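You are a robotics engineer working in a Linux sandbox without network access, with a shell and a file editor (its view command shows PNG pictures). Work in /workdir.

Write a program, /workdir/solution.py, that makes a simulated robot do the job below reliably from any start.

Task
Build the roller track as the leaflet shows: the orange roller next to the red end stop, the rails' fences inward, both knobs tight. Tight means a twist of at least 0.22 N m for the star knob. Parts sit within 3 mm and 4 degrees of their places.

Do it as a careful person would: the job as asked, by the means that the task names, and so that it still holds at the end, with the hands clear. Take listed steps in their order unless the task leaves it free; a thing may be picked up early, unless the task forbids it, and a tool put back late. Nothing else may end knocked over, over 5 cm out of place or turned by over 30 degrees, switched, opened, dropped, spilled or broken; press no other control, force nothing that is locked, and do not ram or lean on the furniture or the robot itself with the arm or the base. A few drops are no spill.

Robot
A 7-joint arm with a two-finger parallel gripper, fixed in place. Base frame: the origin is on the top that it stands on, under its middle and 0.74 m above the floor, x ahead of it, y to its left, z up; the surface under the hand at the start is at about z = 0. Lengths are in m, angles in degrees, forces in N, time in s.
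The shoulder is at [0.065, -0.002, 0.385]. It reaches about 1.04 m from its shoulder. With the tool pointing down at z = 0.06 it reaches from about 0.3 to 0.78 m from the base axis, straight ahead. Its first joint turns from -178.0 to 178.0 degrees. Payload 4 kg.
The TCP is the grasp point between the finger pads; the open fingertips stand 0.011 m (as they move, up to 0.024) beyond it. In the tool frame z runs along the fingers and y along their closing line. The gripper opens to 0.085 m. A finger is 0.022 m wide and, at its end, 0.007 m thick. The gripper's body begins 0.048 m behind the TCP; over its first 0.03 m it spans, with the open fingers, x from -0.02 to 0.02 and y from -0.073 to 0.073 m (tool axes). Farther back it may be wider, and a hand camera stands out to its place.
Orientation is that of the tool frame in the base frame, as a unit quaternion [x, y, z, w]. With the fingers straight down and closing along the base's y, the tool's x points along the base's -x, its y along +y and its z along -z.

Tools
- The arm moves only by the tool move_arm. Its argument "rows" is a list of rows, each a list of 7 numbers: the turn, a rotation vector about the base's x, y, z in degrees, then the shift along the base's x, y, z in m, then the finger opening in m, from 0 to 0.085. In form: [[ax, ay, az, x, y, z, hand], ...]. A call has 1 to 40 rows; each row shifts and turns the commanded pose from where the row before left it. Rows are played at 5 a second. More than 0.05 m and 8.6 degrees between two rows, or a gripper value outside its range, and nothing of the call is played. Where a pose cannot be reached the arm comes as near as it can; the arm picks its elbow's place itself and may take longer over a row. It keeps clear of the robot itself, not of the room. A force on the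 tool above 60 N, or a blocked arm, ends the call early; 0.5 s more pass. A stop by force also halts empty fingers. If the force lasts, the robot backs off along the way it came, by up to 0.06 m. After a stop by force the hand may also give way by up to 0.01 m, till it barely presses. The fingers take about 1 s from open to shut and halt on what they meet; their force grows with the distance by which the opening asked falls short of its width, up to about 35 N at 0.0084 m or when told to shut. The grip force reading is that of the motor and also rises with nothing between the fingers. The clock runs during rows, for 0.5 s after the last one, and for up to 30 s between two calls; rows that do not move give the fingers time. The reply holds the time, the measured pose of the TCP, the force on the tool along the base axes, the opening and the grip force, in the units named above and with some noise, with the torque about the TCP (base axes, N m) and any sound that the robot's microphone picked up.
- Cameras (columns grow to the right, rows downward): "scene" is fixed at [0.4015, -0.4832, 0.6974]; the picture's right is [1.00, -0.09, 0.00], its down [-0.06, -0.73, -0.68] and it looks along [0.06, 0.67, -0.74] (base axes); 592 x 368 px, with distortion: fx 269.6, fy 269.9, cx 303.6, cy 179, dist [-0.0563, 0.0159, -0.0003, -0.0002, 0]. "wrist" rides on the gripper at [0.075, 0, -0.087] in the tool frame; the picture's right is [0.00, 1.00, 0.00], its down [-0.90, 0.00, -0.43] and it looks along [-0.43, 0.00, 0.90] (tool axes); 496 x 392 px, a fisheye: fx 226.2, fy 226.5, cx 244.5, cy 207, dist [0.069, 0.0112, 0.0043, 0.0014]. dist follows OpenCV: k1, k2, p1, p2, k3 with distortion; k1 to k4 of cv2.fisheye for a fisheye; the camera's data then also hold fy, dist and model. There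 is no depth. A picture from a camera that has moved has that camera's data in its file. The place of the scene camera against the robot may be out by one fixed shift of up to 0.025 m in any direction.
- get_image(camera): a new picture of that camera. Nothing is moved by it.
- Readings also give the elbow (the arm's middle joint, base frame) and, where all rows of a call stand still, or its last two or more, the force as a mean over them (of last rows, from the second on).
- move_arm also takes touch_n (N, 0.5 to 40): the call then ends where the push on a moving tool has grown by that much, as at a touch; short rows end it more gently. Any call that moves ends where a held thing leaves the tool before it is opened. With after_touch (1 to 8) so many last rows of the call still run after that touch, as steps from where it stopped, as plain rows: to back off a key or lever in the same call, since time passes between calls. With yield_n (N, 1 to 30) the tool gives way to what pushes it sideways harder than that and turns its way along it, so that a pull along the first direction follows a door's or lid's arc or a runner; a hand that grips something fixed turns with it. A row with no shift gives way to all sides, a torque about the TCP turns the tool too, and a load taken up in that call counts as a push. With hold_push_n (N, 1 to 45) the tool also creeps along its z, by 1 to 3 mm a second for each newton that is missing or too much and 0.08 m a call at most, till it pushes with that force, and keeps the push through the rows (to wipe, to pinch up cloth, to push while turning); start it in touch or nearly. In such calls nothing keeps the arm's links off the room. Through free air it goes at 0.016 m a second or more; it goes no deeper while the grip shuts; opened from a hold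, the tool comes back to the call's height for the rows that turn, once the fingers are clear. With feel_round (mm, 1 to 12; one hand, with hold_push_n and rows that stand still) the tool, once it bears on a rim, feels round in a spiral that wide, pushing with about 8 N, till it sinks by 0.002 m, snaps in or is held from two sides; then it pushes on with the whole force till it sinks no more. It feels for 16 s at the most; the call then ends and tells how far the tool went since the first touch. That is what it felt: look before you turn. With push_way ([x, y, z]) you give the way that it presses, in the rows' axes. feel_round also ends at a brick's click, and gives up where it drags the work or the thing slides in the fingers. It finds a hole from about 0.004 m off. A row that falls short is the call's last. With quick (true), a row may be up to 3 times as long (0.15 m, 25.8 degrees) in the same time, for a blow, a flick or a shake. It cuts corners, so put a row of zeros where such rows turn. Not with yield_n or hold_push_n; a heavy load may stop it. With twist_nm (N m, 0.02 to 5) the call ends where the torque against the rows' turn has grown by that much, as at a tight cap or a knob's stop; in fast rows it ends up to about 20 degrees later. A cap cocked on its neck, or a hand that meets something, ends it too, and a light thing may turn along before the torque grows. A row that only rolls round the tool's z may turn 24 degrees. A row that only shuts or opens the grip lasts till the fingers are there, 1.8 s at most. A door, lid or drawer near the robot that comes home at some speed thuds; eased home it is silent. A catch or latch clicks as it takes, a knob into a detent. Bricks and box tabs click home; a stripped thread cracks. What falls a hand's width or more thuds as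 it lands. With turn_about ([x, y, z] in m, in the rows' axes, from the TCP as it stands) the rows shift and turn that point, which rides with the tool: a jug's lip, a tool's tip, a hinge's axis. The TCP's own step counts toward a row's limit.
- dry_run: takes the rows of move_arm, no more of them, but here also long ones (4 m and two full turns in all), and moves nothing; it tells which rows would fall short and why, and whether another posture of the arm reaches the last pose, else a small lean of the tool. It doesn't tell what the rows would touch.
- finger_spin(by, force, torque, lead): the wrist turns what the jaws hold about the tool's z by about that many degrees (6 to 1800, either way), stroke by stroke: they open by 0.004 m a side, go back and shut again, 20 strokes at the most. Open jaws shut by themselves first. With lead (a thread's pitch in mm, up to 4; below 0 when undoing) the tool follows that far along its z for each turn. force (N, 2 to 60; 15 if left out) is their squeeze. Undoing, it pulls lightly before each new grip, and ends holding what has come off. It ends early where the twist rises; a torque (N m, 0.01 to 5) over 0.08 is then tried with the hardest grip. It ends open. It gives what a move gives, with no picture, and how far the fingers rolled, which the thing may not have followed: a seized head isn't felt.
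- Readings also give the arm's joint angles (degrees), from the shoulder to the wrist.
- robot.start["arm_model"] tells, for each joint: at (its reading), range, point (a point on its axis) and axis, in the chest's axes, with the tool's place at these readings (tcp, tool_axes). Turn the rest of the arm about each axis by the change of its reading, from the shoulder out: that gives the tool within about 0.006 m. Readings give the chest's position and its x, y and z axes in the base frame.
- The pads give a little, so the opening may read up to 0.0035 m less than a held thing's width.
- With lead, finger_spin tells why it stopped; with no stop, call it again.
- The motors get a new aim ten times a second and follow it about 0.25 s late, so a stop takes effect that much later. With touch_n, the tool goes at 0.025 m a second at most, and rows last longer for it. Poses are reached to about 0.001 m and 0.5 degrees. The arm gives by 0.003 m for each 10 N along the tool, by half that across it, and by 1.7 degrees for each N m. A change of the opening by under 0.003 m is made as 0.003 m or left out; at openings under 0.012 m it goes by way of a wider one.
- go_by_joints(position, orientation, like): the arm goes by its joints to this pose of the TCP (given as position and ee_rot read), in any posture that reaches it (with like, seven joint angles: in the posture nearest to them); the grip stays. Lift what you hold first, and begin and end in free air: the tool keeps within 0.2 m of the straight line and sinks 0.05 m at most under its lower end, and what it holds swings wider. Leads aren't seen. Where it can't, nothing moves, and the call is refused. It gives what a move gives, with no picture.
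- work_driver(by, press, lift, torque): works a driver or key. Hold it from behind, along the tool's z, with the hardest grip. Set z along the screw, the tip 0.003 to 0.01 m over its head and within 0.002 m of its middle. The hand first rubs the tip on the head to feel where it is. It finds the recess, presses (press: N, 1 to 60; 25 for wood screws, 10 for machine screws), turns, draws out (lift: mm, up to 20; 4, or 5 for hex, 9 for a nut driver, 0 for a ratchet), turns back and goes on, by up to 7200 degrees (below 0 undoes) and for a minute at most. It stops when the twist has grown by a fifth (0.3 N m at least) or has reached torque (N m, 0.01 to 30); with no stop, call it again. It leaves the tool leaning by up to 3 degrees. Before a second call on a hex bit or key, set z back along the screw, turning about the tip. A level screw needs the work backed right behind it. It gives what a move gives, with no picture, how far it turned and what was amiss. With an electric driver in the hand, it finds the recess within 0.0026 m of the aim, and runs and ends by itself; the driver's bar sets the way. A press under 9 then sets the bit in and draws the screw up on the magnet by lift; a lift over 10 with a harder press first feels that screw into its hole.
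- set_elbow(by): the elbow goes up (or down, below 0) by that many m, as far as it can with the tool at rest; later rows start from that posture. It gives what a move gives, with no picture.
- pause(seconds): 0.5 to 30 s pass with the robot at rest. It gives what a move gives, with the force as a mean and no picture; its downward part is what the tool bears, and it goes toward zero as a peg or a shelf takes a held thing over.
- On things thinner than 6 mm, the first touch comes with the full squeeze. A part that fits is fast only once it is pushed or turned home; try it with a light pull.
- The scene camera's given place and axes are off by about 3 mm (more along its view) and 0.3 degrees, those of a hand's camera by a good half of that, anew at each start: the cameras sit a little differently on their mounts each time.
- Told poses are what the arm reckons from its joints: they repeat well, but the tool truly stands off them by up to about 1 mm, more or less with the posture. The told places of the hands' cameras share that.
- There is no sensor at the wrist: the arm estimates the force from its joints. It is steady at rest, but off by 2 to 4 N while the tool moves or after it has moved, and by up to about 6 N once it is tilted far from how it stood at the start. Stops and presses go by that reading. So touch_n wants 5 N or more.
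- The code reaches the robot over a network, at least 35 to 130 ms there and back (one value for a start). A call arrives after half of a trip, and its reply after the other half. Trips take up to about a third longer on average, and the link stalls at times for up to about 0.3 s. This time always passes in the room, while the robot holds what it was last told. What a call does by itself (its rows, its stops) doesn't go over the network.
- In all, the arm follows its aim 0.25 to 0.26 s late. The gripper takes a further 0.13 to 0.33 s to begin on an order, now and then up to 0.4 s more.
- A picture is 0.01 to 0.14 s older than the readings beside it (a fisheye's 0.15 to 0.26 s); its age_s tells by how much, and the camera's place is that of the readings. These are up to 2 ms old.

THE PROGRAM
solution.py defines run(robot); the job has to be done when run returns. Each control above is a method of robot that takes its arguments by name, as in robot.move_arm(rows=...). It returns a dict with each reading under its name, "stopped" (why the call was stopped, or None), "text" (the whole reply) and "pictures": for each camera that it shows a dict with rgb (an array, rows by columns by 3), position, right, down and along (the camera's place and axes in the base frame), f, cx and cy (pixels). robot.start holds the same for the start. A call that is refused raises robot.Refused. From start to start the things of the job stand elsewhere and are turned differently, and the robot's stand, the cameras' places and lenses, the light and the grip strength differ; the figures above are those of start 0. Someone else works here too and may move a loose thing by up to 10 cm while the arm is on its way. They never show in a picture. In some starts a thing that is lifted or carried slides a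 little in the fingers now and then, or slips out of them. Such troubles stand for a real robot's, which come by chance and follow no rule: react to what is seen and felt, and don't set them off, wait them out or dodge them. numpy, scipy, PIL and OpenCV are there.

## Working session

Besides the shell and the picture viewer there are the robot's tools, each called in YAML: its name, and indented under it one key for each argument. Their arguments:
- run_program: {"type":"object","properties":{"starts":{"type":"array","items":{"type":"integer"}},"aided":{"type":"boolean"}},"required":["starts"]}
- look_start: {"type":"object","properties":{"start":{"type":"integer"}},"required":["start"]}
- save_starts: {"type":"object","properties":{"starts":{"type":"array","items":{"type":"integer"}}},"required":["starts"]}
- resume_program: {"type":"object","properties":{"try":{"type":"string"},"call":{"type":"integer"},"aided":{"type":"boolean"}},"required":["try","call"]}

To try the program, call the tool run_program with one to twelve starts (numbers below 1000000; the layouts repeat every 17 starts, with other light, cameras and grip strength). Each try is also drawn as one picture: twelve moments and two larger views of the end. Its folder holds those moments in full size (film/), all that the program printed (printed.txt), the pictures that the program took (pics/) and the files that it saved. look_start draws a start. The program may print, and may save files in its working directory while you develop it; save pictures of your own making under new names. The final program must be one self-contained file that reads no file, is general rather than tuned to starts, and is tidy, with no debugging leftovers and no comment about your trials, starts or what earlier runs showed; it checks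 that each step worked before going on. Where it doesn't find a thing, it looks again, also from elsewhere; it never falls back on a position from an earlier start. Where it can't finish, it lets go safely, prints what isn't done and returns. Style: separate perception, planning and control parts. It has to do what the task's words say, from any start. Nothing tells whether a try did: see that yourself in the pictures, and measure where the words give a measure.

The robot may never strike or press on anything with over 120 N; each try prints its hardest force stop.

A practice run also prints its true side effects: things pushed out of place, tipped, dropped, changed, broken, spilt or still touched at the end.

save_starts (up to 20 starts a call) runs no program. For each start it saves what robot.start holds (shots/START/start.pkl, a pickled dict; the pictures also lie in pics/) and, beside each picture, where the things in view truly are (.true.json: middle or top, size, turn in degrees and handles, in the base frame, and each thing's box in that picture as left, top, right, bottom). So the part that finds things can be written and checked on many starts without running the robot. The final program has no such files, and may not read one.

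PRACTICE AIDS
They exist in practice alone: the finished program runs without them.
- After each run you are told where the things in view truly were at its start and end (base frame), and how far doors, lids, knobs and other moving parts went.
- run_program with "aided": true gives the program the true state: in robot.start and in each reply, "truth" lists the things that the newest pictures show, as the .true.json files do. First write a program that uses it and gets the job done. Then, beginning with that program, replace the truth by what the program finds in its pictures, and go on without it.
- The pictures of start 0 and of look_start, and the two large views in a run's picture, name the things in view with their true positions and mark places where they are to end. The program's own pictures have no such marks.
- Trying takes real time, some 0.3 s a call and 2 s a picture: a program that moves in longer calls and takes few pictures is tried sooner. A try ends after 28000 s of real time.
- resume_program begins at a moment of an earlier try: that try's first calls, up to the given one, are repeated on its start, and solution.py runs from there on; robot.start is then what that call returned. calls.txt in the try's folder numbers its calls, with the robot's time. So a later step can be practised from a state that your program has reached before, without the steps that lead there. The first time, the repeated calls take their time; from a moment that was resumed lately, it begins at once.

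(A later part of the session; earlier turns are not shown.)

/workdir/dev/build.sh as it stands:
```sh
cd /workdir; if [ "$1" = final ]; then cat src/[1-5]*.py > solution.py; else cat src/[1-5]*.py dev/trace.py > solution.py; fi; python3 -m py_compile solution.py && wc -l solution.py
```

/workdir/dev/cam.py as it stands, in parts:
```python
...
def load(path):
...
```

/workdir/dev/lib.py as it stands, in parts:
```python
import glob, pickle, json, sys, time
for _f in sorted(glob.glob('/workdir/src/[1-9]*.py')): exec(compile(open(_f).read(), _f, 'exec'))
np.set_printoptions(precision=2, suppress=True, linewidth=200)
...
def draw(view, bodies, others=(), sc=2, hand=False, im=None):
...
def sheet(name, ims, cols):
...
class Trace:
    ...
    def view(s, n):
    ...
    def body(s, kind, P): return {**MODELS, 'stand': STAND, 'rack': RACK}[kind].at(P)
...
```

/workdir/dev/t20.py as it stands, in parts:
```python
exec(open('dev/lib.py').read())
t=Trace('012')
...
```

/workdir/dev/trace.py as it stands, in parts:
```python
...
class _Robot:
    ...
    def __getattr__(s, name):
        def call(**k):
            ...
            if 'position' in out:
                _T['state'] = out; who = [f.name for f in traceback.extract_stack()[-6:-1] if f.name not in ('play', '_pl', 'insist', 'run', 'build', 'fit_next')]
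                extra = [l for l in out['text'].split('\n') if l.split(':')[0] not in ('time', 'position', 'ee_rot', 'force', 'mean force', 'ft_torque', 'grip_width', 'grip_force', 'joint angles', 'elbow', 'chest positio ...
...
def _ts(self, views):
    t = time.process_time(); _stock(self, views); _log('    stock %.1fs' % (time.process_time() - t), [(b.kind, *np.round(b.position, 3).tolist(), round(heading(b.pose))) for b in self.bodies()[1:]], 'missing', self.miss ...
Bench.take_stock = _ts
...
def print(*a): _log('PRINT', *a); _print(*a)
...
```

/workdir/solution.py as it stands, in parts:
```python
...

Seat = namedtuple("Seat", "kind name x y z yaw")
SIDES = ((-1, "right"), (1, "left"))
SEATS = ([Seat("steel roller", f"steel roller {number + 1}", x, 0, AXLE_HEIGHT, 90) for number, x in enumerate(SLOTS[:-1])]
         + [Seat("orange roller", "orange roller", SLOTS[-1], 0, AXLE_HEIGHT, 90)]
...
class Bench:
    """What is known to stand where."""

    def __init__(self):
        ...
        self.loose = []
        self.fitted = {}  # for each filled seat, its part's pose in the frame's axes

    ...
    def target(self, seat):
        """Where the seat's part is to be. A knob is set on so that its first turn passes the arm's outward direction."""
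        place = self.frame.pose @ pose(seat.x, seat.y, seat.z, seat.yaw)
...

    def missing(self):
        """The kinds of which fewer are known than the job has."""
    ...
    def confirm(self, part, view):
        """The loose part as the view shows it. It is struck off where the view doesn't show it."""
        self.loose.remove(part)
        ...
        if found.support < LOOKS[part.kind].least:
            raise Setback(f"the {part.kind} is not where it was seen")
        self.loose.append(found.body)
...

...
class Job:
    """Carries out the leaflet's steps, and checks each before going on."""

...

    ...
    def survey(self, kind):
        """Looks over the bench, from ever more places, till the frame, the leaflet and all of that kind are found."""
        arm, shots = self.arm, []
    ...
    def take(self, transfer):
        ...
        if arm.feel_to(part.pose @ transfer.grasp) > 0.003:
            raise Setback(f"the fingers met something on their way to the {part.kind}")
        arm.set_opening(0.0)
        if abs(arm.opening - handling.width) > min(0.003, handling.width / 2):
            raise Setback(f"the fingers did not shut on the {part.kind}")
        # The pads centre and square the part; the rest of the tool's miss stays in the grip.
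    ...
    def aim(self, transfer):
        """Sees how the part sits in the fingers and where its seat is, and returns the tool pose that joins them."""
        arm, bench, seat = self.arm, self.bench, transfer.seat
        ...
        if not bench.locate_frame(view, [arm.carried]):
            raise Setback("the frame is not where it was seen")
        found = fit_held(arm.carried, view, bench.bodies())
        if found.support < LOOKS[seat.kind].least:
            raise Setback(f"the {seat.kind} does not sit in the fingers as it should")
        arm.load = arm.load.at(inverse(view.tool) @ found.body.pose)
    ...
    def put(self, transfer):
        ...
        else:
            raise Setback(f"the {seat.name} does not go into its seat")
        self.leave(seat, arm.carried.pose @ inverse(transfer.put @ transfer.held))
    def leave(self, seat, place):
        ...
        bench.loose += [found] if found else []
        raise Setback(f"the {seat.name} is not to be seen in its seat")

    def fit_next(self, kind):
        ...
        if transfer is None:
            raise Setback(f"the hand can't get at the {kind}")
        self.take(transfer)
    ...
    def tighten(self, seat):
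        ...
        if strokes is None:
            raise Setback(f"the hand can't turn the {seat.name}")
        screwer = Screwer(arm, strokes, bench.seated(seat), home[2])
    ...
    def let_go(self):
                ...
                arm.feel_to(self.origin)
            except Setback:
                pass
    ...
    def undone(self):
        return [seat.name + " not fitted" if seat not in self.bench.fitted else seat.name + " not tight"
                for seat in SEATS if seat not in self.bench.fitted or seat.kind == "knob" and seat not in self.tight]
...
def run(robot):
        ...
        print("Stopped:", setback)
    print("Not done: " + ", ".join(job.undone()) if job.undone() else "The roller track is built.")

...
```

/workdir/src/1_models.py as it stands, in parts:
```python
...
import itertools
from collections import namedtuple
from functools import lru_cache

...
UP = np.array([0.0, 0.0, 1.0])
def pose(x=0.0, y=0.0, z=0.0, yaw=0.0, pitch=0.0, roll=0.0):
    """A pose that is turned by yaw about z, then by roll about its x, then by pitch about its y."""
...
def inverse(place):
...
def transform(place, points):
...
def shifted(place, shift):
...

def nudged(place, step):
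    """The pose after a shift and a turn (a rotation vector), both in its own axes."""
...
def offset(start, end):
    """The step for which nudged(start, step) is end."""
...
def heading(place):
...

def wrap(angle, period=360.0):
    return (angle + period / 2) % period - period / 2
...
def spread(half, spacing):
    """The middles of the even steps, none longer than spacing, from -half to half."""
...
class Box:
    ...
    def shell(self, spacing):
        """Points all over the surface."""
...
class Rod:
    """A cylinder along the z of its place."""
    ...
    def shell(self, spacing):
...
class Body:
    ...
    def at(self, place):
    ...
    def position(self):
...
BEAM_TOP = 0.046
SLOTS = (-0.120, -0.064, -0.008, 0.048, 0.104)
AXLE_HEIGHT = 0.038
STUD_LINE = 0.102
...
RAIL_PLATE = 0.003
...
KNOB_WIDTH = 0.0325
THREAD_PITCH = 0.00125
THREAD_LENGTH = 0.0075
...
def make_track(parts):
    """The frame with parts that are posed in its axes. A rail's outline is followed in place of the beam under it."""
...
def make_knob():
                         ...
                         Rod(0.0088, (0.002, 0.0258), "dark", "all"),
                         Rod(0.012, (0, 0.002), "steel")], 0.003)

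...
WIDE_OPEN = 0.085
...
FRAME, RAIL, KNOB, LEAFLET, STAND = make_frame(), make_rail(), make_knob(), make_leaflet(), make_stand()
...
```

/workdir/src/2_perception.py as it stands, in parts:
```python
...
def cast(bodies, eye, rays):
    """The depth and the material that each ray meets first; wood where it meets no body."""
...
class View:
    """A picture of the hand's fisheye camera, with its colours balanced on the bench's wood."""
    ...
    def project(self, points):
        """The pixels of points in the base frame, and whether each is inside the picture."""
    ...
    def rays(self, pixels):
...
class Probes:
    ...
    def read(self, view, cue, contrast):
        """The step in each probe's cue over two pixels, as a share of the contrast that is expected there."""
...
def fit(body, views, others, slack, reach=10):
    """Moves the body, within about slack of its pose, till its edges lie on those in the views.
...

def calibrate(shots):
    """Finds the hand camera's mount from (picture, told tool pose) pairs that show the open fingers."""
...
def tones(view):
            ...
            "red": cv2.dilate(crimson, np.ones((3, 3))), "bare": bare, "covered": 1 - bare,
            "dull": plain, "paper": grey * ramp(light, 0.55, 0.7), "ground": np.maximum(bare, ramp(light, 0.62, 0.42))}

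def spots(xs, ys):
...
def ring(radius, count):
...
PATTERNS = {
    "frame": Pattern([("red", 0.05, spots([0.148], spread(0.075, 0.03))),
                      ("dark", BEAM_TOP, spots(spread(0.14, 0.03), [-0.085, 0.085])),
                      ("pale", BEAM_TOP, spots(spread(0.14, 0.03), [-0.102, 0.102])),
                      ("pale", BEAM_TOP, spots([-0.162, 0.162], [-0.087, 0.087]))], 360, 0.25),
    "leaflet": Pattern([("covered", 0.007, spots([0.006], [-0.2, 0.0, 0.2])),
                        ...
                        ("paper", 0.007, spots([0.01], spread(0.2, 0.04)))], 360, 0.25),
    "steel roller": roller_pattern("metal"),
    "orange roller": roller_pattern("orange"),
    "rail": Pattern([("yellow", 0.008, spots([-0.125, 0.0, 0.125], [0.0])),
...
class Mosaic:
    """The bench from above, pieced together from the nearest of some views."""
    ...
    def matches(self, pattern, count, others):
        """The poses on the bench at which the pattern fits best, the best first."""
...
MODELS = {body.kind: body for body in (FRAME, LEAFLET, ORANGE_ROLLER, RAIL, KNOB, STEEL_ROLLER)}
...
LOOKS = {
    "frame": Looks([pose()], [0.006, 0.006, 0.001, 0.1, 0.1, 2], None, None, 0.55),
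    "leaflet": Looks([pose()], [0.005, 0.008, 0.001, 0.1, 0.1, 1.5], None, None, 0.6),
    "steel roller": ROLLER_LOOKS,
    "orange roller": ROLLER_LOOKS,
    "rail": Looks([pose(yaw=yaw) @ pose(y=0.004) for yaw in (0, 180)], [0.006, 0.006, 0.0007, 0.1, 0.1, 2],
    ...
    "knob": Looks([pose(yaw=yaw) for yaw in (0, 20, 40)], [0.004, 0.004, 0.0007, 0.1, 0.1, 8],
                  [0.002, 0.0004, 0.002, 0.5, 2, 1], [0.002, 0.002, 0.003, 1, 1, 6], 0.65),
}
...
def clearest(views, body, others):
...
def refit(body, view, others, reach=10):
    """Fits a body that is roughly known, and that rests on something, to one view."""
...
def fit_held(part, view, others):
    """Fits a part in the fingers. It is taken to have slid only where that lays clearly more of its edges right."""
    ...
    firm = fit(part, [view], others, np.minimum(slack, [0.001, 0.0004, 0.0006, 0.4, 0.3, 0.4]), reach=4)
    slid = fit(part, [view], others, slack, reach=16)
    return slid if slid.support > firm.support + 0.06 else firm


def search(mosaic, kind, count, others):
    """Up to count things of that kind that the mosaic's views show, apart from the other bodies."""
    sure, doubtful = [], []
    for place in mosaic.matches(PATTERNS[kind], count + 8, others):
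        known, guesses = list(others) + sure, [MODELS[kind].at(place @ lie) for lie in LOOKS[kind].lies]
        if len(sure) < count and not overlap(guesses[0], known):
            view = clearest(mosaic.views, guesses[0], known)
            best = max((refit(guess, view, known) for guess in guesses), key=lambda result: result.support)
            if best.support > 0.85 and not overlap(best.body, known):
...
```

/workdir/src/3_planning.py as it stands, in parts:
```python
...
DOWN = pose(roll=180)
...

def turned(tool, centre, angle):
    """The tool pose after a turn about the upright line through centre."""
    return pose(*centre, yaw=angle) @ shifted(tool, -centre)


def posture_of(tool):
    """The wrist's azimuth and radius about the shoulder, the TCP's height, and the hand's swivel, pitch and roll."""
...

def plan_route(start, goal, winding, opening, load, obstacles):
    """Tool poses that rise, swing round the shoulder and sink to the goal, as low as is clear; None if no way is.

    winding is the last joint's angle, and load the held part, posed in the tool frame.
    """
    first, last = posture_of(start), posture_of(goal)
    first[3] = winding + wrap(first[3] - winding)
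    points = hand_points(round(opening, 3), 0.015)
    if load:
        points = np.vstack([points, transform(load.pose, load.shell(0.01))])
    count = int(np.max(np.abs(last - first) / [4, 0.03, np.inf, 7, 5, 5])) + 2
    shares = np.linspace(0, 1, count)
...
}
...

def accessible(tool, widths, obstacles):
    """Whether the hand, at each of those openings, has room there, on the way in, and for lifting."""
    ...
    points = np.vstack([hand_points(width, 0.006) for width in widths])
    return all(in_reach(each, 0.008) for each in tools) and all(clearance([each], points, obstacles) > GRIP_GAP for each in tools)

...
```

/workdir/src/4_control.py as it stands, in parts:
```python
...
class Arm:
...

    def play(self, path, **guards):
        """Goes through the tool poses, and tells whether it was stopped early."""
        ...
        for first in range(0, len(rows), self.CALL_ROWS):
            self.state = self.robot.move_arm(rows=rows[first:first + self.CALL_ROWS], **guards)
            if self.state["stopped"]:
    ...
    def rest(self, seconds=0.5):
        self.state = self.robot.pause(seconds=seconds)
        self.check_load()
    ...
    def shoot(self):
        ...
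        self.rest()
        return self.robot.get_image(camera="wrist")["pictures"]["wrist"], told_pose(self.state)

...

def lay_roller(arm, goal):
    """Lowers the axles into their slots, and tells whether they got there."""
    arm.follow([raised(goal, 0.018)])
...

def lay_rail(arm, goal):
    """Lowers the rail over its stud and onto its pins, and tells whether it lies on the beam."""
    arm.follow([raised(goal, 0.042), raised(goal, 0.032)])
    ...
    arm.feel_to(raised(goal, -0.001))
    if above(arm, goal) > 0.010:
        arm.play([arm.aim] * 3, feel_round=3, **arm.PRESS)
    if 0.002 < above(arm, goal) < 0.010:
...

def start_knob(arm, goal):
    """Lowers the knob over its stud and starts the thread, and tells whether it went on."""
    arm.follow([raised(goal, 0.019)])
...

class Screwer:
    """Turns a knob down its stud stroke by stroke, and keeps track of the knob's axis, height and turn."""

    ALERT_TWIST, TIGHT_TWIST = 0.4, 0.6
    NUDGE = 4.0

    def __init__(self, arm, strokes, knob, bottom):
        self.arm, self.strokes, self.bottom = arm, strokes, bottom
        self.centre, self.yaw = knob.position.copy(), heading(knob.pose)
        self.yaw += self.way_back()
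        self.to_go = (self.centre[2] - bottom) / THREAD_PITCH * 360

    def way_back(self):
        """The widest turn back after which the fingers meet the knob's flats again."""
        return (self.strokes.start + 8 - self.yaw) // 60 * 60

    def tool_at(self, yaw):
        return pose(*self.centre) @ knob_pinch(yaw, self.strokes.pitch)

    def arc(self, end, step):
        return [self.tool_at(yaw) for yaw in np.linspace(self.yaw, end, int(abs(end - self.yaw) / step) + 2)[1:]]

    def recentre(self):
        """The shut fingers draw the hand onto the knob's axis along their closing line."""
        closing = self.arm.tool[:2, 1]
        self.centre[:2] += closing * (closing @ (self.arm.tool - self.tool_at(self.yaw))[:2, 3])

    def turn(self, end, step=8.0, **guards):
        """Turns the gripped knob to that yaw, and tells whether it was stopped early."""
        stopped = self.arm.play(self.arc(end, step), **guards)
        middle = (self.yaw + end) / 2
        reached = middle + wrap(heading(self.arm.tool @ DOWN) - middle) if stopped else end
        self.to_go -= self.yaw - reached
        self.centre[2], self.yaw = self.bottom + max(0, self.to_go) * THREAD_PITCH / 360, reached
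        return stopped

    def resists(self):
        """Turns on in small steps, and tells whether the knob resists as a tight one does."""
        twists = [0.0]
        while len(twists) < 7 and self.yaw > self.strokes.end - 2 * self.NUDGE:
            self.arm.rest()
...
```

```bash
cd /workdir && mkdir -p old && cp -r src old/src_015 && python3 - <<'EOF'
import re
def sub(path, old, new):
    s = open(path).read(); assert s.count(old) == 1, (path, old[:60], s.count(old)); open(path, 'w').write(s.replace(old, new))
M, P, L, C, J = ['src/' + n for n in ('1_models.py', '2_perception.py', '3_planning.py', '4_control.py', '5_job.py')]
sub(M, 'Rod(0.012, (0, 0.002), "steel")], 0.003)', 'Rod(0.012, (0, 0.002), "dark", "top")], 0.003)')
sub(M, 'from collections import namedtuple\n', 'from collections import Counter, namedtuple\nfrom contextlib import suppress\n')

# perception
sub(P, '''"dull": plain, "paper"''', '''"dull": plain, "trim": np.maximum(dark, yellow),
            "paper"''')
sub(P, '("dark", BEAM_TOP, spots(spread(0.14, 0.03), [-0.085, 0.085]))', '("trim", BEAM_TOP, spots(spread(0.14, 0.03), [-0.085, 0.085]))')
sub(P, '''[0.002, 0.002, 0.003, 1, 1, 6], 0.65),''', '''None, 0.6),''')
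sub(P, '''    slid = fit(part, [view], others, slack, reach=16)
    return slid if slid.support > firm.support + 0.06 else firm
''', '''    slid = fit(part, [view], others, slack, reach=16)
    if max(firm.support, slid.support) < LOOKS[part.kind].least + 0.1:
        pivoted = [part.at(turned(part.pose, view.tool[:3, 3], angle, view.tool[:3, 1])) for angle in (-14, -7, 7, 14)]
        slid = best_of([slid] + [fit(guess, [view], others, slack, reach=16) for guess in pivoted])
    return slid if slid.support > firm.support + 0.06 else firm
''')
sub(P, '''def calibrate(shots):''', '''def best_of(fits):
    return max(fits, key=lambda result: result.support)


def calibrate(shots):''')
sub(P, '''def search(mosaic, kind, count, others):
    """Up to count things of that kind that the mosaic's views show, apart from the other bodies."""
    sure, doubtful = [], []
    for place in mosaic.matches(PATTERNS[kind], count + 8, others):
        known, guesses = list(others) + sure, [MODELS[kind].at(place @ lie) for lie in LOOKS[kind].lies]''', '''def search(mosaic, model, count, others):
    """Up to count things like the model that the mosaic's views show, apart from the other bodies."""
    kind, sure, doubtful = model.kind, [], []
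    for place in mosaic.matches(PATTERNS[kind], count + 8, others):
        known, guesses = list(others) + sure, [model.at(place @ lie) for lie in LOOKS[kind].lies]''')
sub(P, 'best = max((refit(guess, view, known) for guess in guesses), key=lambda result: result.support)', 'best = best_of(refit(guess, view, known) for guess in guesses)')

# models: turned about any axis
sub(L, '''def turned(tool, centre, angle):
    """The tool pose after a turn about the upright line through centre."""
    return pose(*centre, yaw=angle) @ shifted(tool, -centre)


''', '')
sub(M, '''def nudged(place, step):''', '''def turned(place, centre, angle, axis=UP):
    """The pose after a turn about the axis through centre."""
    return nudged(np.eye(4), np.r_[centre, angle * axis]) @ shifted(place, -centre)


def nudged(place, step):''')

# planning
sub(L, '''def plan_route(start, goal, winding, opening, load, obstacles):
    """Tool poses that rise, swing round the shoulder and sink to the goal, as low as is clear; None if no way is.

    winding is the last joint's angle, and load the held part, posed in the tool frame.
    """
    first, last = posture_of(start), posture_of(goal)
    first[3] = winding + wrap(first[3] - winding)
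    points = hand_points(round(opening, 3), 0.015)
    if load:
        points = np.vstack([points, transform(load.pose, load.shell(0.01))])
''', '''def load_points(load):
    """Points all over a held part, which is posed in the tool frame."""
    return transform(load.pose, load.shell(0.01))


def moving_points(opening, load):
    return np.vstack([hand_points(round(opening, 3), 0.015)] + ([load_points(load)] if load else []))


def way_out(tool, opening, load, obstacles):
    """Tool poses that lift a part just taken. Where something overhangs it, it is first drawn from under that."""
    low, points, options = raised(tool, 0.008), moving_points(opening, load), []
    for slide in [np.zeros(2)] + [slide for distance in np.arange(0.015, 0.13, 0.015) for slide in ring(distance, 12)]:
        drawn = [shifted(low, np.r_[share * slide, 0]) for share in np.linspace(0, 1, 6)]
        room = clearance([raised(drawn[-1], height) for height in np.arange(0.02, 0.14, 0.015)], load_points(load), obstacles)
        if not slide.any() or in_reach(drawn[-1]) and clearance(drawn, points, obstacles) > -0.002:
            options.append((room, [low, drawn[-1], raised(drawn[-1], LIFT - 0.008)]))
            if room > 0.012:
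                break
    return max(options, key=lambda option: option[0])[1]


def with_room(tool, opening, load, obstacles):
    """The tool pose, raised as far as it takes for the hand and its load to be well clear."""
    points = moving_points(opening, load)
    return next((each for each in (raised(tool, height) for height in np.arange(0, 0.08, 0.01))
                 if clearance([each], points, obstacles) > 0.008), tool)


def plan_route(start, goal, winding, opening, load, obstacles):
    """Tool poses that rise, swing round the shoulder and sink to the goal, as low as is clear; None if no way is.

    winding is the last joint's angle.
    """
    first, last, points = posture_of(start), posture_of(goal), moving_points(opening, load)
    first[3] = winding + wrap(first[3] - winding)
''')
sub(L, '''def accessible(tool, widths, obstacles):''', '''def accessible(tool, widths, obstacles, gap=GRIP_GAP):''')
sub(L, '''    return all(in_reach(each, 0.008) for each in tools) and all(clearance([each], points, obstacles) > GRIP_GAP for each in tools)''',
       '''    return all(in_reach(each, 0.01 - gap) for each in tools) and all(clearance([each], points, obstacles) > gap for each in tools)''')

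# control
s = open(C).read(); s = s[:s.index('class Screwer:')] + '''class Screwer:
    """Turns a knob down its stud stroke by stroke, and keeps track of the knob's axis, height and turn."""

    # Readings of the twist hold up to 0.3 N m of the wrist's own friction.
    ALERT_TWIST, PRISING_TWIST, TIGHT_TWIST = 0.6, 0.4, 0.85
    NUDGE, LAST_STRETCH = 5.0, 90.0

    def __init__(self, arm, strokes, knob, bottom):
        self.arm, self.strokes, self.bottom = arm, strokes, bottom
        self.centre, self.yaw = knob.position.copy(), heading(knob.pose)
        self.yaw += self.way_back()
        self.to_go = (self.centre[2] - bottom) / THREAD_PITCH * 360
        self.twists = []

    def way_back(self):
        """The widest turn back after which the fingers meet the knob's flats again."""
        return (self.strokes.start + 8 - self.yaw) // 60 * 60

    def tool_at(self, yaw):
        return pose(*self.centre) @ knob_pinch(yaw, self.strokes.pitch)

    def arc(self, end):
        return [self.tool_at(yaw) for yaw in np.linspace(self.yaw, end, int(abs(end - self.yaw) / 16) + 2)[1:]]

    def recentre(self):
        """The shut fingers draw the hand onto the knob's axis along their closing line."""
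        closing = self.arm.tool[:2, 1]
        self.centre[:2] += closing * (closing @ (self.arm.tool - self.tool_at(self.yaw))[:2, 3])

    def turn(self, end, **guards):
        """Turns the gripped knob to that yaw, and tells whether it got there."""
        stopped = self.arm.play(self.arc(end), **guards)
        middle = (self.yaw + end) / 2
        reached = middle + wrap(heading(self.arm.tool @ DOWN) - middle) if stopped else end
        self.to_go -= self.yaw - reached
        self.centre[2], self.yaw = self.bottom + max(0, self.to_go) * THREAD_PITCH / 360, reached
        return not stopped

    def resists(self):
        """Turns on by a few small steps, and tells whether the knob resists as a tight one does.

        Its lobes prise the fingers apart only at about 0.4 N m; a strong grip gives way later still.
        """
        for _ in range(4):
            if self.yaw > self.strokes.end - self.NUDGE:
                self.turn(self.yaw - self.NUDGE)
                self.twists.append(self.arm.state["ft_torque"][2])
                prised = self.arm.opening > KNOB_WIDTH + 0.0009
                if prised and np.mean(self.twists[-2:]) > self.PRISING_TWIST or np.mean(self.twists[-3:]) > self.TIGHT_TWIST:
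                    return True
        return False

    def stroke(self):
        """Grips the knob and turns it as far as the arm can, and tells whether it got tight on the way."""
        self.arm.set_opening(0.0)
        if not KNOB_WIDTH - 0.003 < self.arm.opening < KNOB_WIDTH + 0.006:
            raise Setback("the fingers did not shut on the knob")
        self.recentre()
        self.twists = [0.0]
        while self.yaw > self.strokes.end + 1:
            free_to = max(self.strokes.end, self.yaw - self.to_go + self.LAST_STRETCH)
            ran_freely = free_to < self.yaw - 1 and self.turn(free_to, quick=True, twist_nm=self.ALERT_TWIST)
            if not ran_freely and self.resists():
                return True
        self.recentre()
        return False

    def tighten(self):
        if self.arm.feel_to(self.tool_at(self.yaw)) > 0.003:
            raise Setback("the fingers met something on their way to the knob")
        while not self.stroke():
            if self.to_go < -540:
                raise Setback("the knob does not get tight")
            self.arm.set_opening(HANDLING["knob"].release)
            start = self.yaw + self.way_back()
            self.arm.follow(self.arc(start), quick=True)
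            self.yaw = start
        if self.to_go > 540:
            raise Setback("the knob resists before it is down on its rail")
'''
open(C, 'w').write(s)
EOF
grep -h "heard" runs/015*/trace.txt | grep -o "heard: [a-z ,]*" | sort | uniq -c; grep -h "start_knob" runs/015_start10[348]/trace.txt | cut -c1-260 | sed 's/ J \[[^]]*\]//'
```

```text
      3 heard: thud stopped in row 
#165 252.6 put.start_knob.follow 1  [0.1784, 0.1547, 0.1193] y82.2 p12.2 r0.1 F [-2.2, 0.0, 0.6] T [0.1, -0.24, 0.12] g 0.0325 27.1 miss [-0.2 -0.2  0.1 -0.1  0.1  0.2]
#166 253.8 put.start_knob.feel_to 1 ['touch_n'] [0.179, 0.1555, 0.1121] y82.1 p12.2 r0.1 F [-1.7, -0.1, 1.9] T [0.24, -0.26, 0.18] g 0.0325 27.9 stopped in row 1: touch miss [ 0.4  0.6  5.4 -0.1  0.1  0.1]
#167 259.5 put.start_knob 3 ['feel_round', 'hold_push_n'] [0.1773, 0.1521, 0.1057] y82.1 p12.0 r0.1 F [-1.0, -2.2, 1.1] T [0.33, -0.15, 0.17] g 0.0325 27.6 the tool went since the first touch: [-0.0017, -0.0033, -0.0064] stopped i
#168 261.9 put.start_knob 9 ['hold_push_n'] [0.179, 0.1509, 0.1055] y22.2 p12.1 r0.2 F [-2.1, 3.5, 6.3] T [-0.18, 0.01, 0.23] g 0.0325 27.6 miss [-1.1  0.5 -0.2  0.   0.2  0.2]
#282 463.2 put.start_knob.follow 1  [0.3839, 0.1494, 0.1177] y54.9 p0.5 r0.1 F [-1.9, -1.2, 1.1] T [0.35, -0.26, 0.1] g 0.0325 27.7 miss [ 0.3  0.3 -0.3 -0.1  0.1  0.2]
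#283 464.3 put.start_knob.feel_to 1 ['touch_n'] [0.3831, 0.1492, 0.1056] y55.0 p0.2 r0.1 F [-3.3, 1.9, 2.9] T [0.19, -0.45, 0.16] g 0.0325 27.8 miss [-0.5  0.1  0.1  0.2 -0.   0.3]
#284 466.6 put.start_knob 9 ['hold_push_n'] [0.3831, 0.1491, 0.1035] y-5.3 p0.2 r0.3 F [-2.8, 3.8, 5.2] T [0.24, -0.23, 0.15] g 0.0325 27.5 miss [-0.4  0.4 -2.   0.3 -0.1 -0. ]
#164 240.9 put.start_knob.follow 1  [0.1782, 0.2519, 0.1169] y94.9 p0.2 r0.0 F [-2.6, 0.3, -1.7] T [-0.12, -0.5, 0.13] g 0.0325 33.5 miss [-0.1  0.3 -0.2 -0.2  0.   0. ]
#165 242.1 put.start_knob.feel_to 1 ['touch_n'] [0.1781, 0.2514, 0.1106] y94.9 p0.3 r0.2 F [-2.8, -0.3, 0.9] T [-0.15, -0.39, 0.19] g 0.0325 33.4 stopped in row 1: touch miss [-0.2 -0.2  6.  -0.3  0.2  0. ]
#166 260.3 put.start_knob 3 ['feel_round', 'hold_push_n'] [0.1773, 0.2505, 0.1042] y95.2 p1.2 r0.5 F [-9.3, 3.2, 9.8] T [-0.29, 0.15, -0.01] g 0.0325 33.7 the tool went since the first touch: [0.0002, 0.0003, -0.0002] miss [-0.8 -
#167 262.6 put.start_knob 9 ['hold_push_n'] [0.178, 0.2501, 0.1039] y35.3 p1.2 r0.5 F [-8.2, 6.0, 6.4] T [-0.04, 0.15, -0.03] g 0.0325 33.2 miss [-0.2  1.5 -0.3  0.  -0.   0.1]
#255 451.3 put.start_knob.follow 1  [0.384, 0.2494, 0.118] y67.8 p0.3 r-0.1 F [-1.0, -0.9, -0.7] T [0.02, -0.21, 0.09] g 0.0325 33.0 miss [ 0.4  0.1  0.5 -0.3 -0.   0.3]
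#256 452.7 put.start_knob.feel_to 1 ['touch_n'] [0.3837, 0.2495, 0.1048] y67.4 p-0.4 r-0.0 F [-0.3, -0.3, -0.1] T [0.04, -0.13, 0.1] g 0.0325 34.3 stopped in row 1: touch miss [ 0.1  0.2 -0.2  0.4 -0.3 -0.2]
#257 455.1 put.start_knob 9 ['hold_push_n'] [0.3839, 0.2492, 0.1046] y7.3 p-0.3 r-0.0 F [-2.9, -1.3, 4.9] T [-0.12, -0.27, 0.13] g 0.0325 33.8 miss [ 0.2  0.6 -0.2 -0.   0.1 -0.1]
#164 258.8 put.start_knob.follow 1  [0.2315, -0.1006, 0.1181] y-1.1 p12.2 r-0.3 F [0.7, 1.9, 0.3] T [-0.47, 0.11, 0.08] g 0.0324 27.9 miss [ 0.2  0.6  0.5 -0.2  0.1 -0. ]
#165 260.1 put.start_knob.feel_to 1 ['touch_n'] [0.2322, -0.1008, 0.1128] y-1.1 p12.2 r-0.3 F [0.5, -0.3, 1.3] T [-0.14, 0.04, 0.03] g 0.0324 27.9 stopped in row 1: touch miss [ 0.9  0.4  7.7 -0.2  0.1 -0. ]
#166 266.0 put.start_knob 3 ['feel_round', 'hold_push_n'] [0.2296, -0.1, 0.1064] y-1.1 p11.9 r-0.3 F [2.0, 0.2, 1.0] T [-0.23, 0.09, -0.09] g 0.0324 27.5 the tool went since the first touch: [-0.0023, 0.001, -0.0065] stopped in r
#167 268.4 put.start_knob 9 ['hold_push_n'] [0.2284, -0.1022, 0.1061] y-60.8 p11.9 r-0.3 F [1.4, 1.3, 5.6] T [-0.16, 0.12, -0.16] g 0.0324 28.1 miss [ 0.1  0.3 -0.3 -0.  -0.   0.3]
#286 475.6 put.start_knob.follow 1  [0.4344, -0.1005, 0.1166] y14.8 p0.5 r-0.2 F [0.0, -0.5, 0.5] T [-0.04, -0.03, -0.01] g 0.0324 27.9 miss [ 0.2 -0.3 -0.  -0.3  0.1 -0.1]
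#287 477.1 put.start_knob.feel_to 1 ['touch_n'] [0.4343, -0.1001, 0.1053] y15.2 p0.5 r0.3 F [-0.6, -0.5, -0.1] T [0.15, 0.05, -0.03] g 0.0324 28.5 stopped in row 1: touch miss [0.1 0.1 1.2 0.2 0.3 0.2]
#288 479.5 put.start_knob 9 ['hold_push_n'] [0.4337, -0.1011, 0.105] y-44.6 p0.4 r0.4 F [2.0, 2.0, 6.0] T [-0.2, 0.44, 0.07] g 0.0324 27.8 miss [-0.1  0.5 -0.3  0.  -0.2  0.3]
```

```bash
cd /workdir && python3 - <<'EOF'
def sub(path, old, new):
    s = open(path).read(); assert s.count(old) == 1, (path, old[:60], s.count(old)); open(path, 'w').write(s.replace(old, new))
C = 'src/4_control.py'
sub(C, '''def lay_roller(arm, goal):
    """Lowers the axles into their slots, and tells whether they got there."""''', '''def lay_roller(arm, goal, _):
    """Lowers the axles into their slots, and tells whether they got there."""''')
sub(C, '''def lay_rail(arm, goal):
    """Lowers the rail over its stud and onto its pins, and tells whether it lies on the beam."""''', '''def lay_rail(arm, goal, doubt):
    """Lowers the rail over its stud, felt for within doubt mm, and onto its pins, and tells whether it lies on the beam."""''')
sub(C, '''    if above(arm, goal) > 0.010:
        arm.play([arm.aim] * 3, feel_round=3, **arm.PRESS)''', '''    if above(arm, goal) > 0.010:
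        arm.play([arm.aim] * 3, feel_round=doubt, **arm.PRESS)''')
sub(C, '''def start_knob(arm, goal):
    """Lowers the knob over its stud and starts the thread, and tells whether it went on."""''', '''def start_knob(arm, goal, doubt):
    """Lowers the knob over its stud, felt for within doubt mm, and starts the thread, and tells whether it went on."""''')
sub(C, '''        arm.play([arm.aim] * 3, feel_round=3, **arm.PRESS)''', '''        arm.play([arm.aim] * 3, feel_round=doubt, **arm.PRESS)''')
sub(C, '''    def play(self, path, **guards):''', '''    def call(self, name, **arguments):
        try:
            return getattr(self.robot, name)(**arguments)
        except self.robot.Refused as refusal:
            raise Setback(f"{name} was refused: {refusal}") from refusal

    def play(self, path, **guards):''')
sub(C, 'self.robot.move_arm(rows=', 'self.call("move_arm", rows=')
sub(C, 'self.robot.pause(seconds=seconds)', 'self.call("pause", seconds=seconds)')
sub(C, 'self.robot.get_image(camera="wrist")', 'self.call("get_image", camera="wrist")')
EOF
cat > src/5_job.py <<'EOF'


# ======================================================================================
# The job: what stands where, and the leaflet's steps
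# ======================================================================================

Seat = namedtuple("Seat", "kind name x y z yaw")
SIDES = ((-1, "right"), (1, "left"))
SEATS = ([Seat("steel roller", f"steel roller {number + 1}", x, 0, AXLE_HEIGHT, 90) for number, x in enumerate(SLOTS[:-1])]
         + [Seat("orange roller", "orange roller", SLOTS[-1], 0, AXLE_HEIGHT, 90)]
         + [Seat("rail", side + " rail", 0, sign * STUD_LINE, BEAM_TOP, 90 - 90 * sign) for sign, side in SIDES]
         + [Seat("knob", side + " knob", 0, sign * STUD_LINE, BEAM_TOP + RAIL_PLATE, 0) for sign, side in SIDES])

# The wrist's azimuths and radius for each round of looking over the bench; a later round is for what is still missing.
SURVEYS = (((75, 35, -5, -45, -85), 0.30), ((-65, -25, 15, 55, 95), 0.42), ((125, 60, 0, -60, -115), 0.34))
SURVEY_HEIGHT, SURVEY_PITCH = 0.32, -15


class Bench:
    """What is known to stand where."""

    def __init__(self):
        self.frame, self.leaflet = None, None
        self.loose = []
        self.fitted = {}  # for each filled seat, its part's pose in the frame's axes
        self.stale = True  # whether things may have moved since the bench was last looked over

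    def seated(self, seat):
        return MODELS[seat.kind].at(self.frame.pose @ self.fitted[seat])

    def record(self, seat, place):
        self.fitted[seat] = inverse(self.frame.pose) @ place

    def track(self):
        return make_track([MODELS[seat.kind].at(place) for seat, place in self.fitted.items()])

    def surroundings(self):
        return [STAND] + ([self.leaflet] if self.leaflet else []) + self.loose

    def bodies(self, but=None):
        track = [self.frame] + [self.seated(seat) for seat in self.fitted if seat != but] if self.frame else []
        return [body for body in self.surroundings() + track if body is not but]

    def free_seats(self, kind):
        return [seat for seat in SEATS if seat.kind == kind and seat not in self.fitted]

    def parts(self, kind):
        return [part for part in self.loose if part.kind == kind]

    def lacks(self, kind):
        return len(self.free_seats(kind)) - len(self.parts(kind))

    def target(self, seat):
        """Where the seat's part is to be. A knob is set on so that its first turn passes the arm's outward direction."""
        place = self.frame.pose @ pose(seat.x, seat.y, seat.z, seat.yaw)
        return pose(*place[:3, 3], outward(place[:3, 3]) + FIRST_TURN / 2) if seat.kind == "knob" else place

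    def take_stock(self, views):
        """Finds the frame, the leaflet and the loose parts anew."""
        mosaic, self.loose = Mosaic(views), []
        found = search(mosaic, self.track(), 1, [STAND])
        if found:
            self.frame = FRAME.at(levelled(found[0].pose))
        elif self.frame and not self.locate_frame(clearest(views, self.frame, [])):
            self.frame = None
        self.leaflet = next(iter(search(mosaic, LEAFLET, 1, self.bodies(but=self.leaflet))), self.leaflet)
        for kind in ("orange roller", "rail", "knob", "steel roller"):
            if self.lacks(kind):
                self.loose += search(mosaic, MODELS[kind], self.lacks(kind), self.bodies())

    def locate_frame(self, view, others=()):
        """Fits the frame, with what is on it, to the view, and tells whether it was seen."""
        guess = self.track().at(raised(self.frame.pose, -self.frame.position[2]))
        found = fit(guess, [view], self.surroundings() + list(others), LOOKS["frame"].settled)
        if found.support > LOOKS["frame"].least:
            self.frame = FRAME.at(levelled(found.body.pose))
        return found.support > LOOKS["frame"].least

    def confirm(self, part, view):
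        """The loose part as the view shows it."""
        self.loose.remove(part)
        found = refit(part, view, self.bodies(), reach=14)
        if found.support < LOOKS[part.kind].least:
            raise Setback(f"the {part.kind} is not where it was seen")
        self.loose.append(found.body)
        return found.body

    def inspect(self, seat, place, view):
        """Whether the view shows a part at about that place, sitting in the seat."""
        part = MODELS[seat.kind].at(place)
        self.locate_frame(view, [part])
        found = fit(part, [view], self.bodies(), LOOKS[seat.kind].settled)
        ends = np.outer([-0.8, 0.8], [part.bounds.half[0], 0, 0])
        miss = transform(found.body.pose, ends) - transform(self.target(seat), ends)
        return found.support > 0.4 and np.abs(miss[:, :2]).max() < 0.004 and miss[:, 2].max() < 0.005


class Job:
    """Carries out the leaflet's steps, and checks each before going on."""

    TRIES = 6

    def __init__(self, robot):
        self.arm, self.bench = Arm(robot), Bench()
        self.origin = None  # the tool pose from which the held part was lifted
        self.tight = set()

    def survey(self, kind):
        """Looks over the bench, from ever more places, till the frame, the leaflet and all of that kind are found."""
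        arm, bench, shots = self.arm, self.bench, []
        arm.asked = WIDE_OPEN
        for azimuths, radius in SURVEYS:
            here = posture_of(arm.tool)[0]
            for azimuth in azimuths[::1 if abs(azimuths[0] - here) < abs(azimuths[-1] - here) else -1]:
                arm.travel(tool_in([azimuth, radius, SURVEY_HEIGHT, 0, SURVEY_PITCH, 0]), bench.bodies())
                shots.append(arm.shoot())
            arm.mount = arm.mount or calibrate(shots)
            bench.take_stock([View(picture, WIDE_OPEN, arm.mount) for picture, _ in shots])
            if bench.frame and bench.leaflet and not bench.lacks(kind):
                break
        if not bench.frame:
            raise Setback("the frame was not found")
        bench.stale = False

    def approach(self, kind):
        """Goes over the part that is to be fitted next, and returns a transfer that suits it as it is seen from there."""
        arm, bench, handling = self.arm, self.bench, HANDLING[kind]
        if not bench.parts(kind):
            raise Setback(f"no {kind} was found")
        for _ in range(3):
            transfer = plan_next(bench.parts(kind), {seat: bench.target(seat) for seat in bench.free_seats(kind)}, bench.bodies())
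            if transfer is None:
                break
            arm.asked = handling.ready
            arm.travel(backed(transfer.part.pose @ transfer.grasp, APPROACH), bench.bodies())
            part = bench.confirm(transfer.part, arm.look())
            if accessible(part.pose @ transfer.grasp, (handling.width, handling.ready), bench.bodies(but=part), gap=0):
                return transfer._replace(part=part)
        raise Setback(f"the hand can't get at the {kind}")

    def take(self, transfer):
        arm, bench, part = self.arm, self.bench, transfer.part
        width = HANDLING[part.kind].width
        arm.follow([backed(part.pose @ transfer.grasp, 0.035)])
        part = bench.confirm(part, arm.look())
        if arm.feel_to(part.pose @ transfer.grasp) > 0.003:
            raise Setback(f"the fingers met something on their way to the {part.kind}")
        arm.set_opening(0.0)
        if abs(arm.opening - width) > min(0.003, width / 2):
            raise Setback(f"the fingers did not shut on the {part.kind}")
        bench.loose.remove(part)
        # The pads centre and square the part; the rest of the tool's miss stays in the grip.
        miss = offset(transfer.held, inverse(arm.tool) @ part.pose @ transfer.grasp @ transfer.held)
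        arm.load = part.at(nudged(transfer.held, miss * [1, 0, 1, 0, 1, 0]))
        lift = way_out(arm.tool, arm.opening, arm.load, bench.bodies())
        self.origin = raised(lift[-1], -LIFT)
        arm.follow(lift)

    def aim(self, transfer):
        """Sees how the part sits in the fingers and where its seat is, and returns the tool pose that joins them."""
        arm, bench, seat = self.arm, self.bench, transfer.seat

        def tool_for(place):
            return place @ transfer.put @ transfer.held @ inverse(arm.load.pose)

        lookout = tool_for(bench.target(seat) @ pose(*HANDLING[seat.kind].lookout))
        arm.travel(with_room(lookout, arm.opening, arm.load, bench.bodies()), bench.bodies())
        view = arm.look()
        found = fit_held(arm.carried, view, bench.bodies())
        if found.support < HANDLING[seat.kind].seen:
            raise Setback(f"the {seat.kind} does not sit in the fingers as it should")
        arm.load = arm.load.at(inverse(view.tool) @ found.body.pose)
        if not bench.locate_frame(view, [arm.carried]):
            raise Setback("the frame is not where it was seen")
        return tool_for(bench.target(seat))

    def put(self, transfer):
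        """Lowers the held part into its seat, and returns where it then is."""
        arm, seat = self.arm, transfer.seat
        for doubt in (3, 5, 7):
            goal = self.aim(transfer)
            if {"rail": lay_rail, "knob": start_knob}.get(seat.kind, lay_roller)(arm, goal, doubt):
                return arm.carried.pose @ inverse(transfer.put @ transfer.held)
            arm.follow([raised(goal, 0.03)])
        raise Setback(f"the {seat.name} does not go into its seat")

    def release(self, kind):
        self.arm.set_opening(HANDLING[kind].release)
        self.arm.follow([backed(self.arm.tool, 0.04)])

    def check_seated(self, seat, place):
        self.arm.asked = WIDE_OPEN
        for distance in (0.015, 0.025, 0.02):
            self.arm.follow([backed(self.arm.tool, distance)])
            if self.bench.inspect(seat, place, self.arm.look()):
                return
        raise Setback(f"the {seat.name} is not to be seen in its seat")

    def fit_next(self, kind):
        transfer = self.approach(kind)
        self.take(transfer)
        place, seat = self.put(transfer), transfer.seat
        self.release(kind)
        if kind == "knob":
            height = self.bench.target(seat)[2, 3] + THREAD_LENGTH - THREAD_PITCH * FIRST_TURN / 360
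            self.bench.record(seat, pose(*place[:2, 3], height, heading(place)))
        else:
            self.check_seated(seat, place)
            self.bench.record(seat, self.bench.target(seat))

    def tighten(self, seat):
        arm, bench = self.arm, self.bench
        home = bench.target(seat)[:3, 3]
        strokes = plan_strokes(home, bench.bodies(but=seat))
        if strokes is None:
            raise Setback(f"the hand can't turn the {seat.name}")
        screwer = Screwer(arm, strokes, bench.seated(seat), home[2])
        arm.asked = HANDLING["knob"].release
        arm.travel(backed(screwer.tool_at(screwer.yaw), 0.04), bench.bodies())
        try:
            screwer.tighten()
        finally:
            bench.record(seat, pose(*screwer.centre, screwer.yaw))
        self.tight.add(seat)
        self.release("knob")

    def let_go(self):
        """Puts a held part down where it was lifted, and draws the open hand away."""
        arm = self.arm
        with suppress(Setback):
            if arm.load:
                arm.travel(raised(self.origin, LIFT), self.bench.bodies())
        with suppress(Setback):
            if arm.load:
                arm.feel_to(raised(arm.tool, -above(arm, self.origin) - 0.002))
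        with suppress(Setback):
            if arm.asked == 0:
                arm.set_opening(min(WIDE_OPEN, arm.opening + 0.014))
            arm.play([raised(arm.tool, np.clip(0.2 - arm.tool[2, 3], 0, 0.07))])

    def undone(self):
        """The seats that still need work, in the leaflet's order."""
        return [seat for seat in SEATS if seat not in self.bench.fitted or seat.kind == "knob" and seat not in self.tight]

    def advance(self):
        """Does the next step, or looks over the bench where that has to come first."""
        bench, kind = self.bench, self.undone()[0].kind
        if bench.stale or bench.lacks(kind):
            self.survey(kind)
        started = [seat for seat in self.undone() if seat in bench.fitted]
        if started:
            self.tighten(started[0])
        elif self.undone()[0].kind == kind:
            self.fit_next(kind)

    def build(self):
        setbacks = Counter()
        while self.undone() and setbacks[len(self.undone())] < self.TRIES:
            try:
                self.advance()
            except Setback as setback:
                print("Setback:", setback)
                setbacks[len(self.undone())] += 1
                self.bench.stale = True
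                self.let_go()


def run(robot):
    job = Job(robot)
    try:
        job.build()
    finally:
        job.let_go()
        left = [seat.name + (" not tight" if seat in job.bench.fitted else " not fitted") for seat in job.undone()]
        print("Not done: " + ", ".join(left) if left else "The roller track is built.")
EOF
python3 - <<'EOF'
def sub(path, old, new):
    s = open(path).read(); assert s.count(old) == 1, (path, old[:60], s.count(old)); open(path, 'w').write(s.replace(old, new))
M, P, L = ['/workdir/src/' + n for n in ('1_models.py', '2_perception.py', '3_planning.py')]
sub(M, '''def wrap(angle''', '''def levelled(place):
    return pose(*place[:3, 3], heading(place))


def wrap(angle''')
sub(P, '''[0.006, 0.006, 0.001, 0.1, 0.1, 2], None, None, 0.55)''', '''[0.006, 0.006, 0.001, 0.1, 0.1, 2], None, [0.003, 0.003, 0.0007, 0.15, 0.15, 0.6], 0.5)''')
sub(P, '''None, 0.6),
}''', '''None, 0.55),
}''')
sub('/workdir/src/5_job.py', 'HANDLING[seat.kind].seen', 'LOOKS[seat.kind].least')
sub('/workdir/dev/trace.py', ", 'missing', self.missing())", ", 'lacks', {k: self.lacks(k) for k in HANDLING if self.lacks(k)})")
sub('/workdir/dev/trace.py', "('play', '_pl', 'insist', 'run', 'build', 'fit_next')", "('play', '_pl', 'call', 'advance', 'run', 'build', 'fit_next')")
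sub('/workdir/dev/trace.py', "traceback.extract_stack()[-6:-1]", "traceback.extract_stack()[-7:-1]")
EOF
sh dev/build.sh; python3 -m pyflakes solution.py 2>&1 | head
```

```text
1618 solution.py
python3.13: No module named pyflakes
```

run_program:
  starts: [216,208]

```text
start 216: the program ran to its end; ended at 633 s after 384 calls; force stops 0; side effects: none; picture: runs/016_start216/film.png
truly, at the start (base frame, m): steel roller middle [0.28, 0.587, 0.019], turned -90.0 degrees; steel roller middle [0.28, 0.363, 0.019], turned -90.0 degrees; steel roller middle [0.28, 0.475, 0.019], turned -90.0 degrees; steel roller middle [0.28, 0.419, 0.019], turned -90.0 degrees; brake roller middle [0.28, 0.531, 0.019], turned -90.0 degrees; guide rail middle [0.23, -0.099, 0.013], turned 1.0 degrees; guide rail middle [0.27, -0.165, 0.013], turned 3.0 degrees; star knob middle [0.229, -0.311, 0.02], turned 85.0 degrees; star knob middle [0.434, -0.236, 0.02], turned 19.0 degrees; leaflet middle [0.566, 0.209, 0.133], turned -73.0 degrees; track frame middle [0.28, 0.15, 0.039], turned -90.0 degrees
truly, at the end (base frame, m): steel roller middle [0.28, 0.157, 0.038], turned -90.0 degrees; steel roller middle [0.279, 0.269, 0.038], turned -90.0 degrees; steel roller middle [0.28, 0.102, 0.038], turned -90.0 degrees; steel roller middle [0.28, 0.214, 0.038], turned -90.0 degrees; brake roller middle [0.28, 0.046, 0.038], turned -90.0 degrees; guide rail middle [0.181, 0.149, 0.059], turned 90.0 degrees; guide rail middle [0.378, 0.15, 0.059], turned -90.0 degrees; star knob middle [0.177, 0.15, 0.068], turned 167.0 degrees; star knob middle [0.383, 0.15, 0.068], turned 81.0 degrees; track frame middle [0.28, 0.15, 0.039], turned -90.0 degrees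; leaflet middle [0.566, 0.209, 0.133], turned -73.0 degrees
Setback: the rail slipped out of the fingers
The roller track is built.

start 208: the program ran to its end; ended at 1289 s after 605 calls; force stops 0; side effects: none; picture: runs/016_start208/film.png
truly, at the start (base frame, m): steel roller middle [0.33, 0.737, 0.019], turned -90.0 degrees; steel roller middle [0.33, 0.513, 0.019], turned -90.0 degrees; steel roller middle [0.33, 0.625, 0.019], turned -90.0 degrees; steel roller middle [0.33, 0.569, 0.019], turned -90.0 degrees; brake roller middle [0.33, 0.681, 0.019], turned -90.0 degrees; guide rail middle [0.329, 0.087, 0.013], turned -8.0 degrees; guide rail middle [0.354, -0.044, 0.013], turned 15.0 degrees; star knob middle [0.151, -0.095, 0.02], turned -124.0 degrees; star knob middle [0.283, -0.14, 0.02], turned -111.0 degrees; track frame middle [0.33, 0.3, 0.039], turned -90.0 degrees; leaflet middle [0.631, 0.32, 0.133], turned -105.0 degrees
truly, at the end (base frame, m): steel roller middle [0.33, 0.308, 0.038], turned -90.0 degrees; steel roller middle [0.33, 0.419, 0.038], turned -90.0 degrees; steel roller middle [0.33, 0.252, 0.038], turned -90.0 degrees; steel roller middle [0.331, 0.364, 0.038], turned -90.0 degrees; brake roller middle [0.33, 0.196, 0.038], turned -90.0 degrees; guide rail middle [0.428, 0.301, 0.059], turned -90.0 degrees; guide rail middle [0.231, 0.301, 0.059], turned 90.0 degrees; star knob middle [0.151, -0.095, 0.02], turned -124.0 degrees; star knob middle [0.227, 0.3, 0.068], turned 1.0 degrees
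Setback: no knob was found
Setback: no knob was found
Setback: no knob was found
Setback: no knob was found
Setback: no knob was found
Setback: no knob was found
Not done: left knob not fitted
```

```bash
cd /workdir && grep -n -B4 -A3 "slipped" runs/016_start216/trace.txt | cut -c1-300 | sed 's/ J \[[^]]*\]//'; grep "stock" runs/016_start216/trace.txt | cut -c1-500; cat > dev/w1.py <<'EOF'
exec(open('dev/lib.py').read())
t=Trace('016_start208'); k=KNOB.at(pose(.151,-.095,0,-124))
ims=[]
seen=set()
for n,(p,o,m,c) in enumerate(t.d['views']):
    if c in seen and n>10: pass
    v=t.view(n); px,ins=v.project(np.array([[.151,-.095,.03]]))
    key=tuple(np.round(v.eye,2))
    if ins[0] and key not in seen and v.eye[2]>.3:
        seen.add(key); f=refit(k,v,[STAND]); im=draw(v,[f.body],[STAND],4)
        X,Y=np.meshgrid(np.arange(496.),np.arange(392.)); d,_=cast([STAND],v.eye,v.rays(np.stack([X,Y],-1).reshape(-1,2)))
        mk=cv2.resize(np.isfinite(d).reshape(392,496).astype(np.uint8),None,fx=4,fy=4,interpolation=cv2.INTER_NEAREST); im[cv2.morphologyEx(mk,cv2.MORPH_GRADIENT,np.ones((2,2)))>0]=(0,255,255)
        im=np.pad(im,((200,200),(200,200),(0,0))); x,y=(px[0]*4).astype(int); c=im[y:y+400,x:x+400].copy(); cv2.putText(c,f'v{n} {f.support:.2f} n{f.seen}',(5,22),0,.7,(255,255,255),2); ims.append(c)
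print(len(ims)); sheet('m1.png',ims[:8],4)
EOF
python3 dev/w1.py
```

```text
152-#138 204.8 take.feel_to 1 ['touch_n'] [0.2708, -0.1817, 0.0345] y3.1 p0.0 r-0.0 F [-1.9, -0.7, 1.7] T [0.27, -0.2, -0.01] g 0.0225 0.2 miss [-0.1  0.1  0.2  0.   0.1  0.2]
153-#139 206.2 take.set_opening 1  [0.2707, -0.1818, 0.0344] y3.1 p0.0 r-0.0 F [-3.0, -0.5, 1.5] T [0.25, -0.47, 0.03] g 0.0027 18.4 miss [-0.2  0.   0.1  0.   0.1  0.2]
154-#140 207.4 take.follow 3  [0.271, -0.1818, 0.08] y3.1 p-0.1 r-0.2 F [-1.9, 0.2, -1.4] T [0.06, -0.32, -0.01] g 0.0027 18.6 miss [ 0.3  0.   0.6 -0.2 -0.1  0. ]
155-#141 209.0 aim.travel.follow 27  [0.2951, -0.1524, 0.1597] y-6.5 p0.2 r-0.4 F [-2.0, -1.0, 0.2] T [0.12, -0.28, -0.14] g 0.0 19.4 heard: thud stopped in row 5: the held thing left the tool
156:PRINT Setback: the rail slipped out of the fingers
157-#142 210.2 let_go.set_opening 1  [0.2948, -0.1525, 0.1597] y-6.5 p0.2 r-0.2 F [-1.9, -0.3, 0.6] T [0.11, -0.23, -0.08] g 0.0141 0.1 miss [-0.3 -0.1 -0.   0.1 -0.  -0. ]
158-#143 211.0 let_go 1  [0.2942, -0.1523, 0.2001] y-6.5 p0.1 r-0.3 F [-1.6, 1.1, -0.2] T [-0.14, -0.24, -0.09] g 0.0141 0.0 miss [-0.6  0.2  0.2 -0.1 -0.1  0. ]
159-#144 215.2 survey.travel.follow 18  [0.0931, -0.3784, 0.3195] y-85.1 p-15.1 r0.0 F [-2.3, 1.7, -0.4] T [-0.11, -0.31, -0.17] g 0.0849 0.1 miss [-0.3  0.6 -0.5 -0.1 -0.1 -0. ]
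    stock 13.1s [('leaflet', 0.474, 0.181, 0.001, 17), ('orange roller', 0.279, 0.53, 0.02, 0), ('rail', 0.231, -0.095, -0.0, 1), ('rail', 0.27, -0.161, -0.0, 3), ('knob', 0.434, -0.237, -0.0, 17), ('knob', 0.229, -0.311, -0.0, 24), ('steel roller', 0.279, 0.363, 0.018, 0), ('steel roller', 0.28, 0.587, 0.018, 0), ('steel roller', 0.279, 0.419, 0.018, 0), ('steel roller', 0.279, 0.474, 0.018, 0), ('frame', 0.279, 0.151, -0.001, -90)] lacks {}
    stock 9.9s [('leaflet', 0.474, 0.181, 0.001, 17), ('rail', 0.273, -0.184, -0.0, 2), ('knob', 0.434, -0.237, -0.0, 18), ('knob', 0.229, -0.311, -0.0, 26), ('frame', 0.279, 0.151, 0.0, -90), ('steel roller', 0.28, 0.271, 0.038, 0), ('steel roller', 0.28, 0.215, 0.038, 0), ('steel roller', 0.279, 0.159, 0.038, 0), ('steel roller', 0.279, 0.103, 0.038, 0), ('orange roller', 0.279, 0.047, 0.038, 0), ('rail', 0.177, 0.152, 0.046, 90)] lacks {}
17
```

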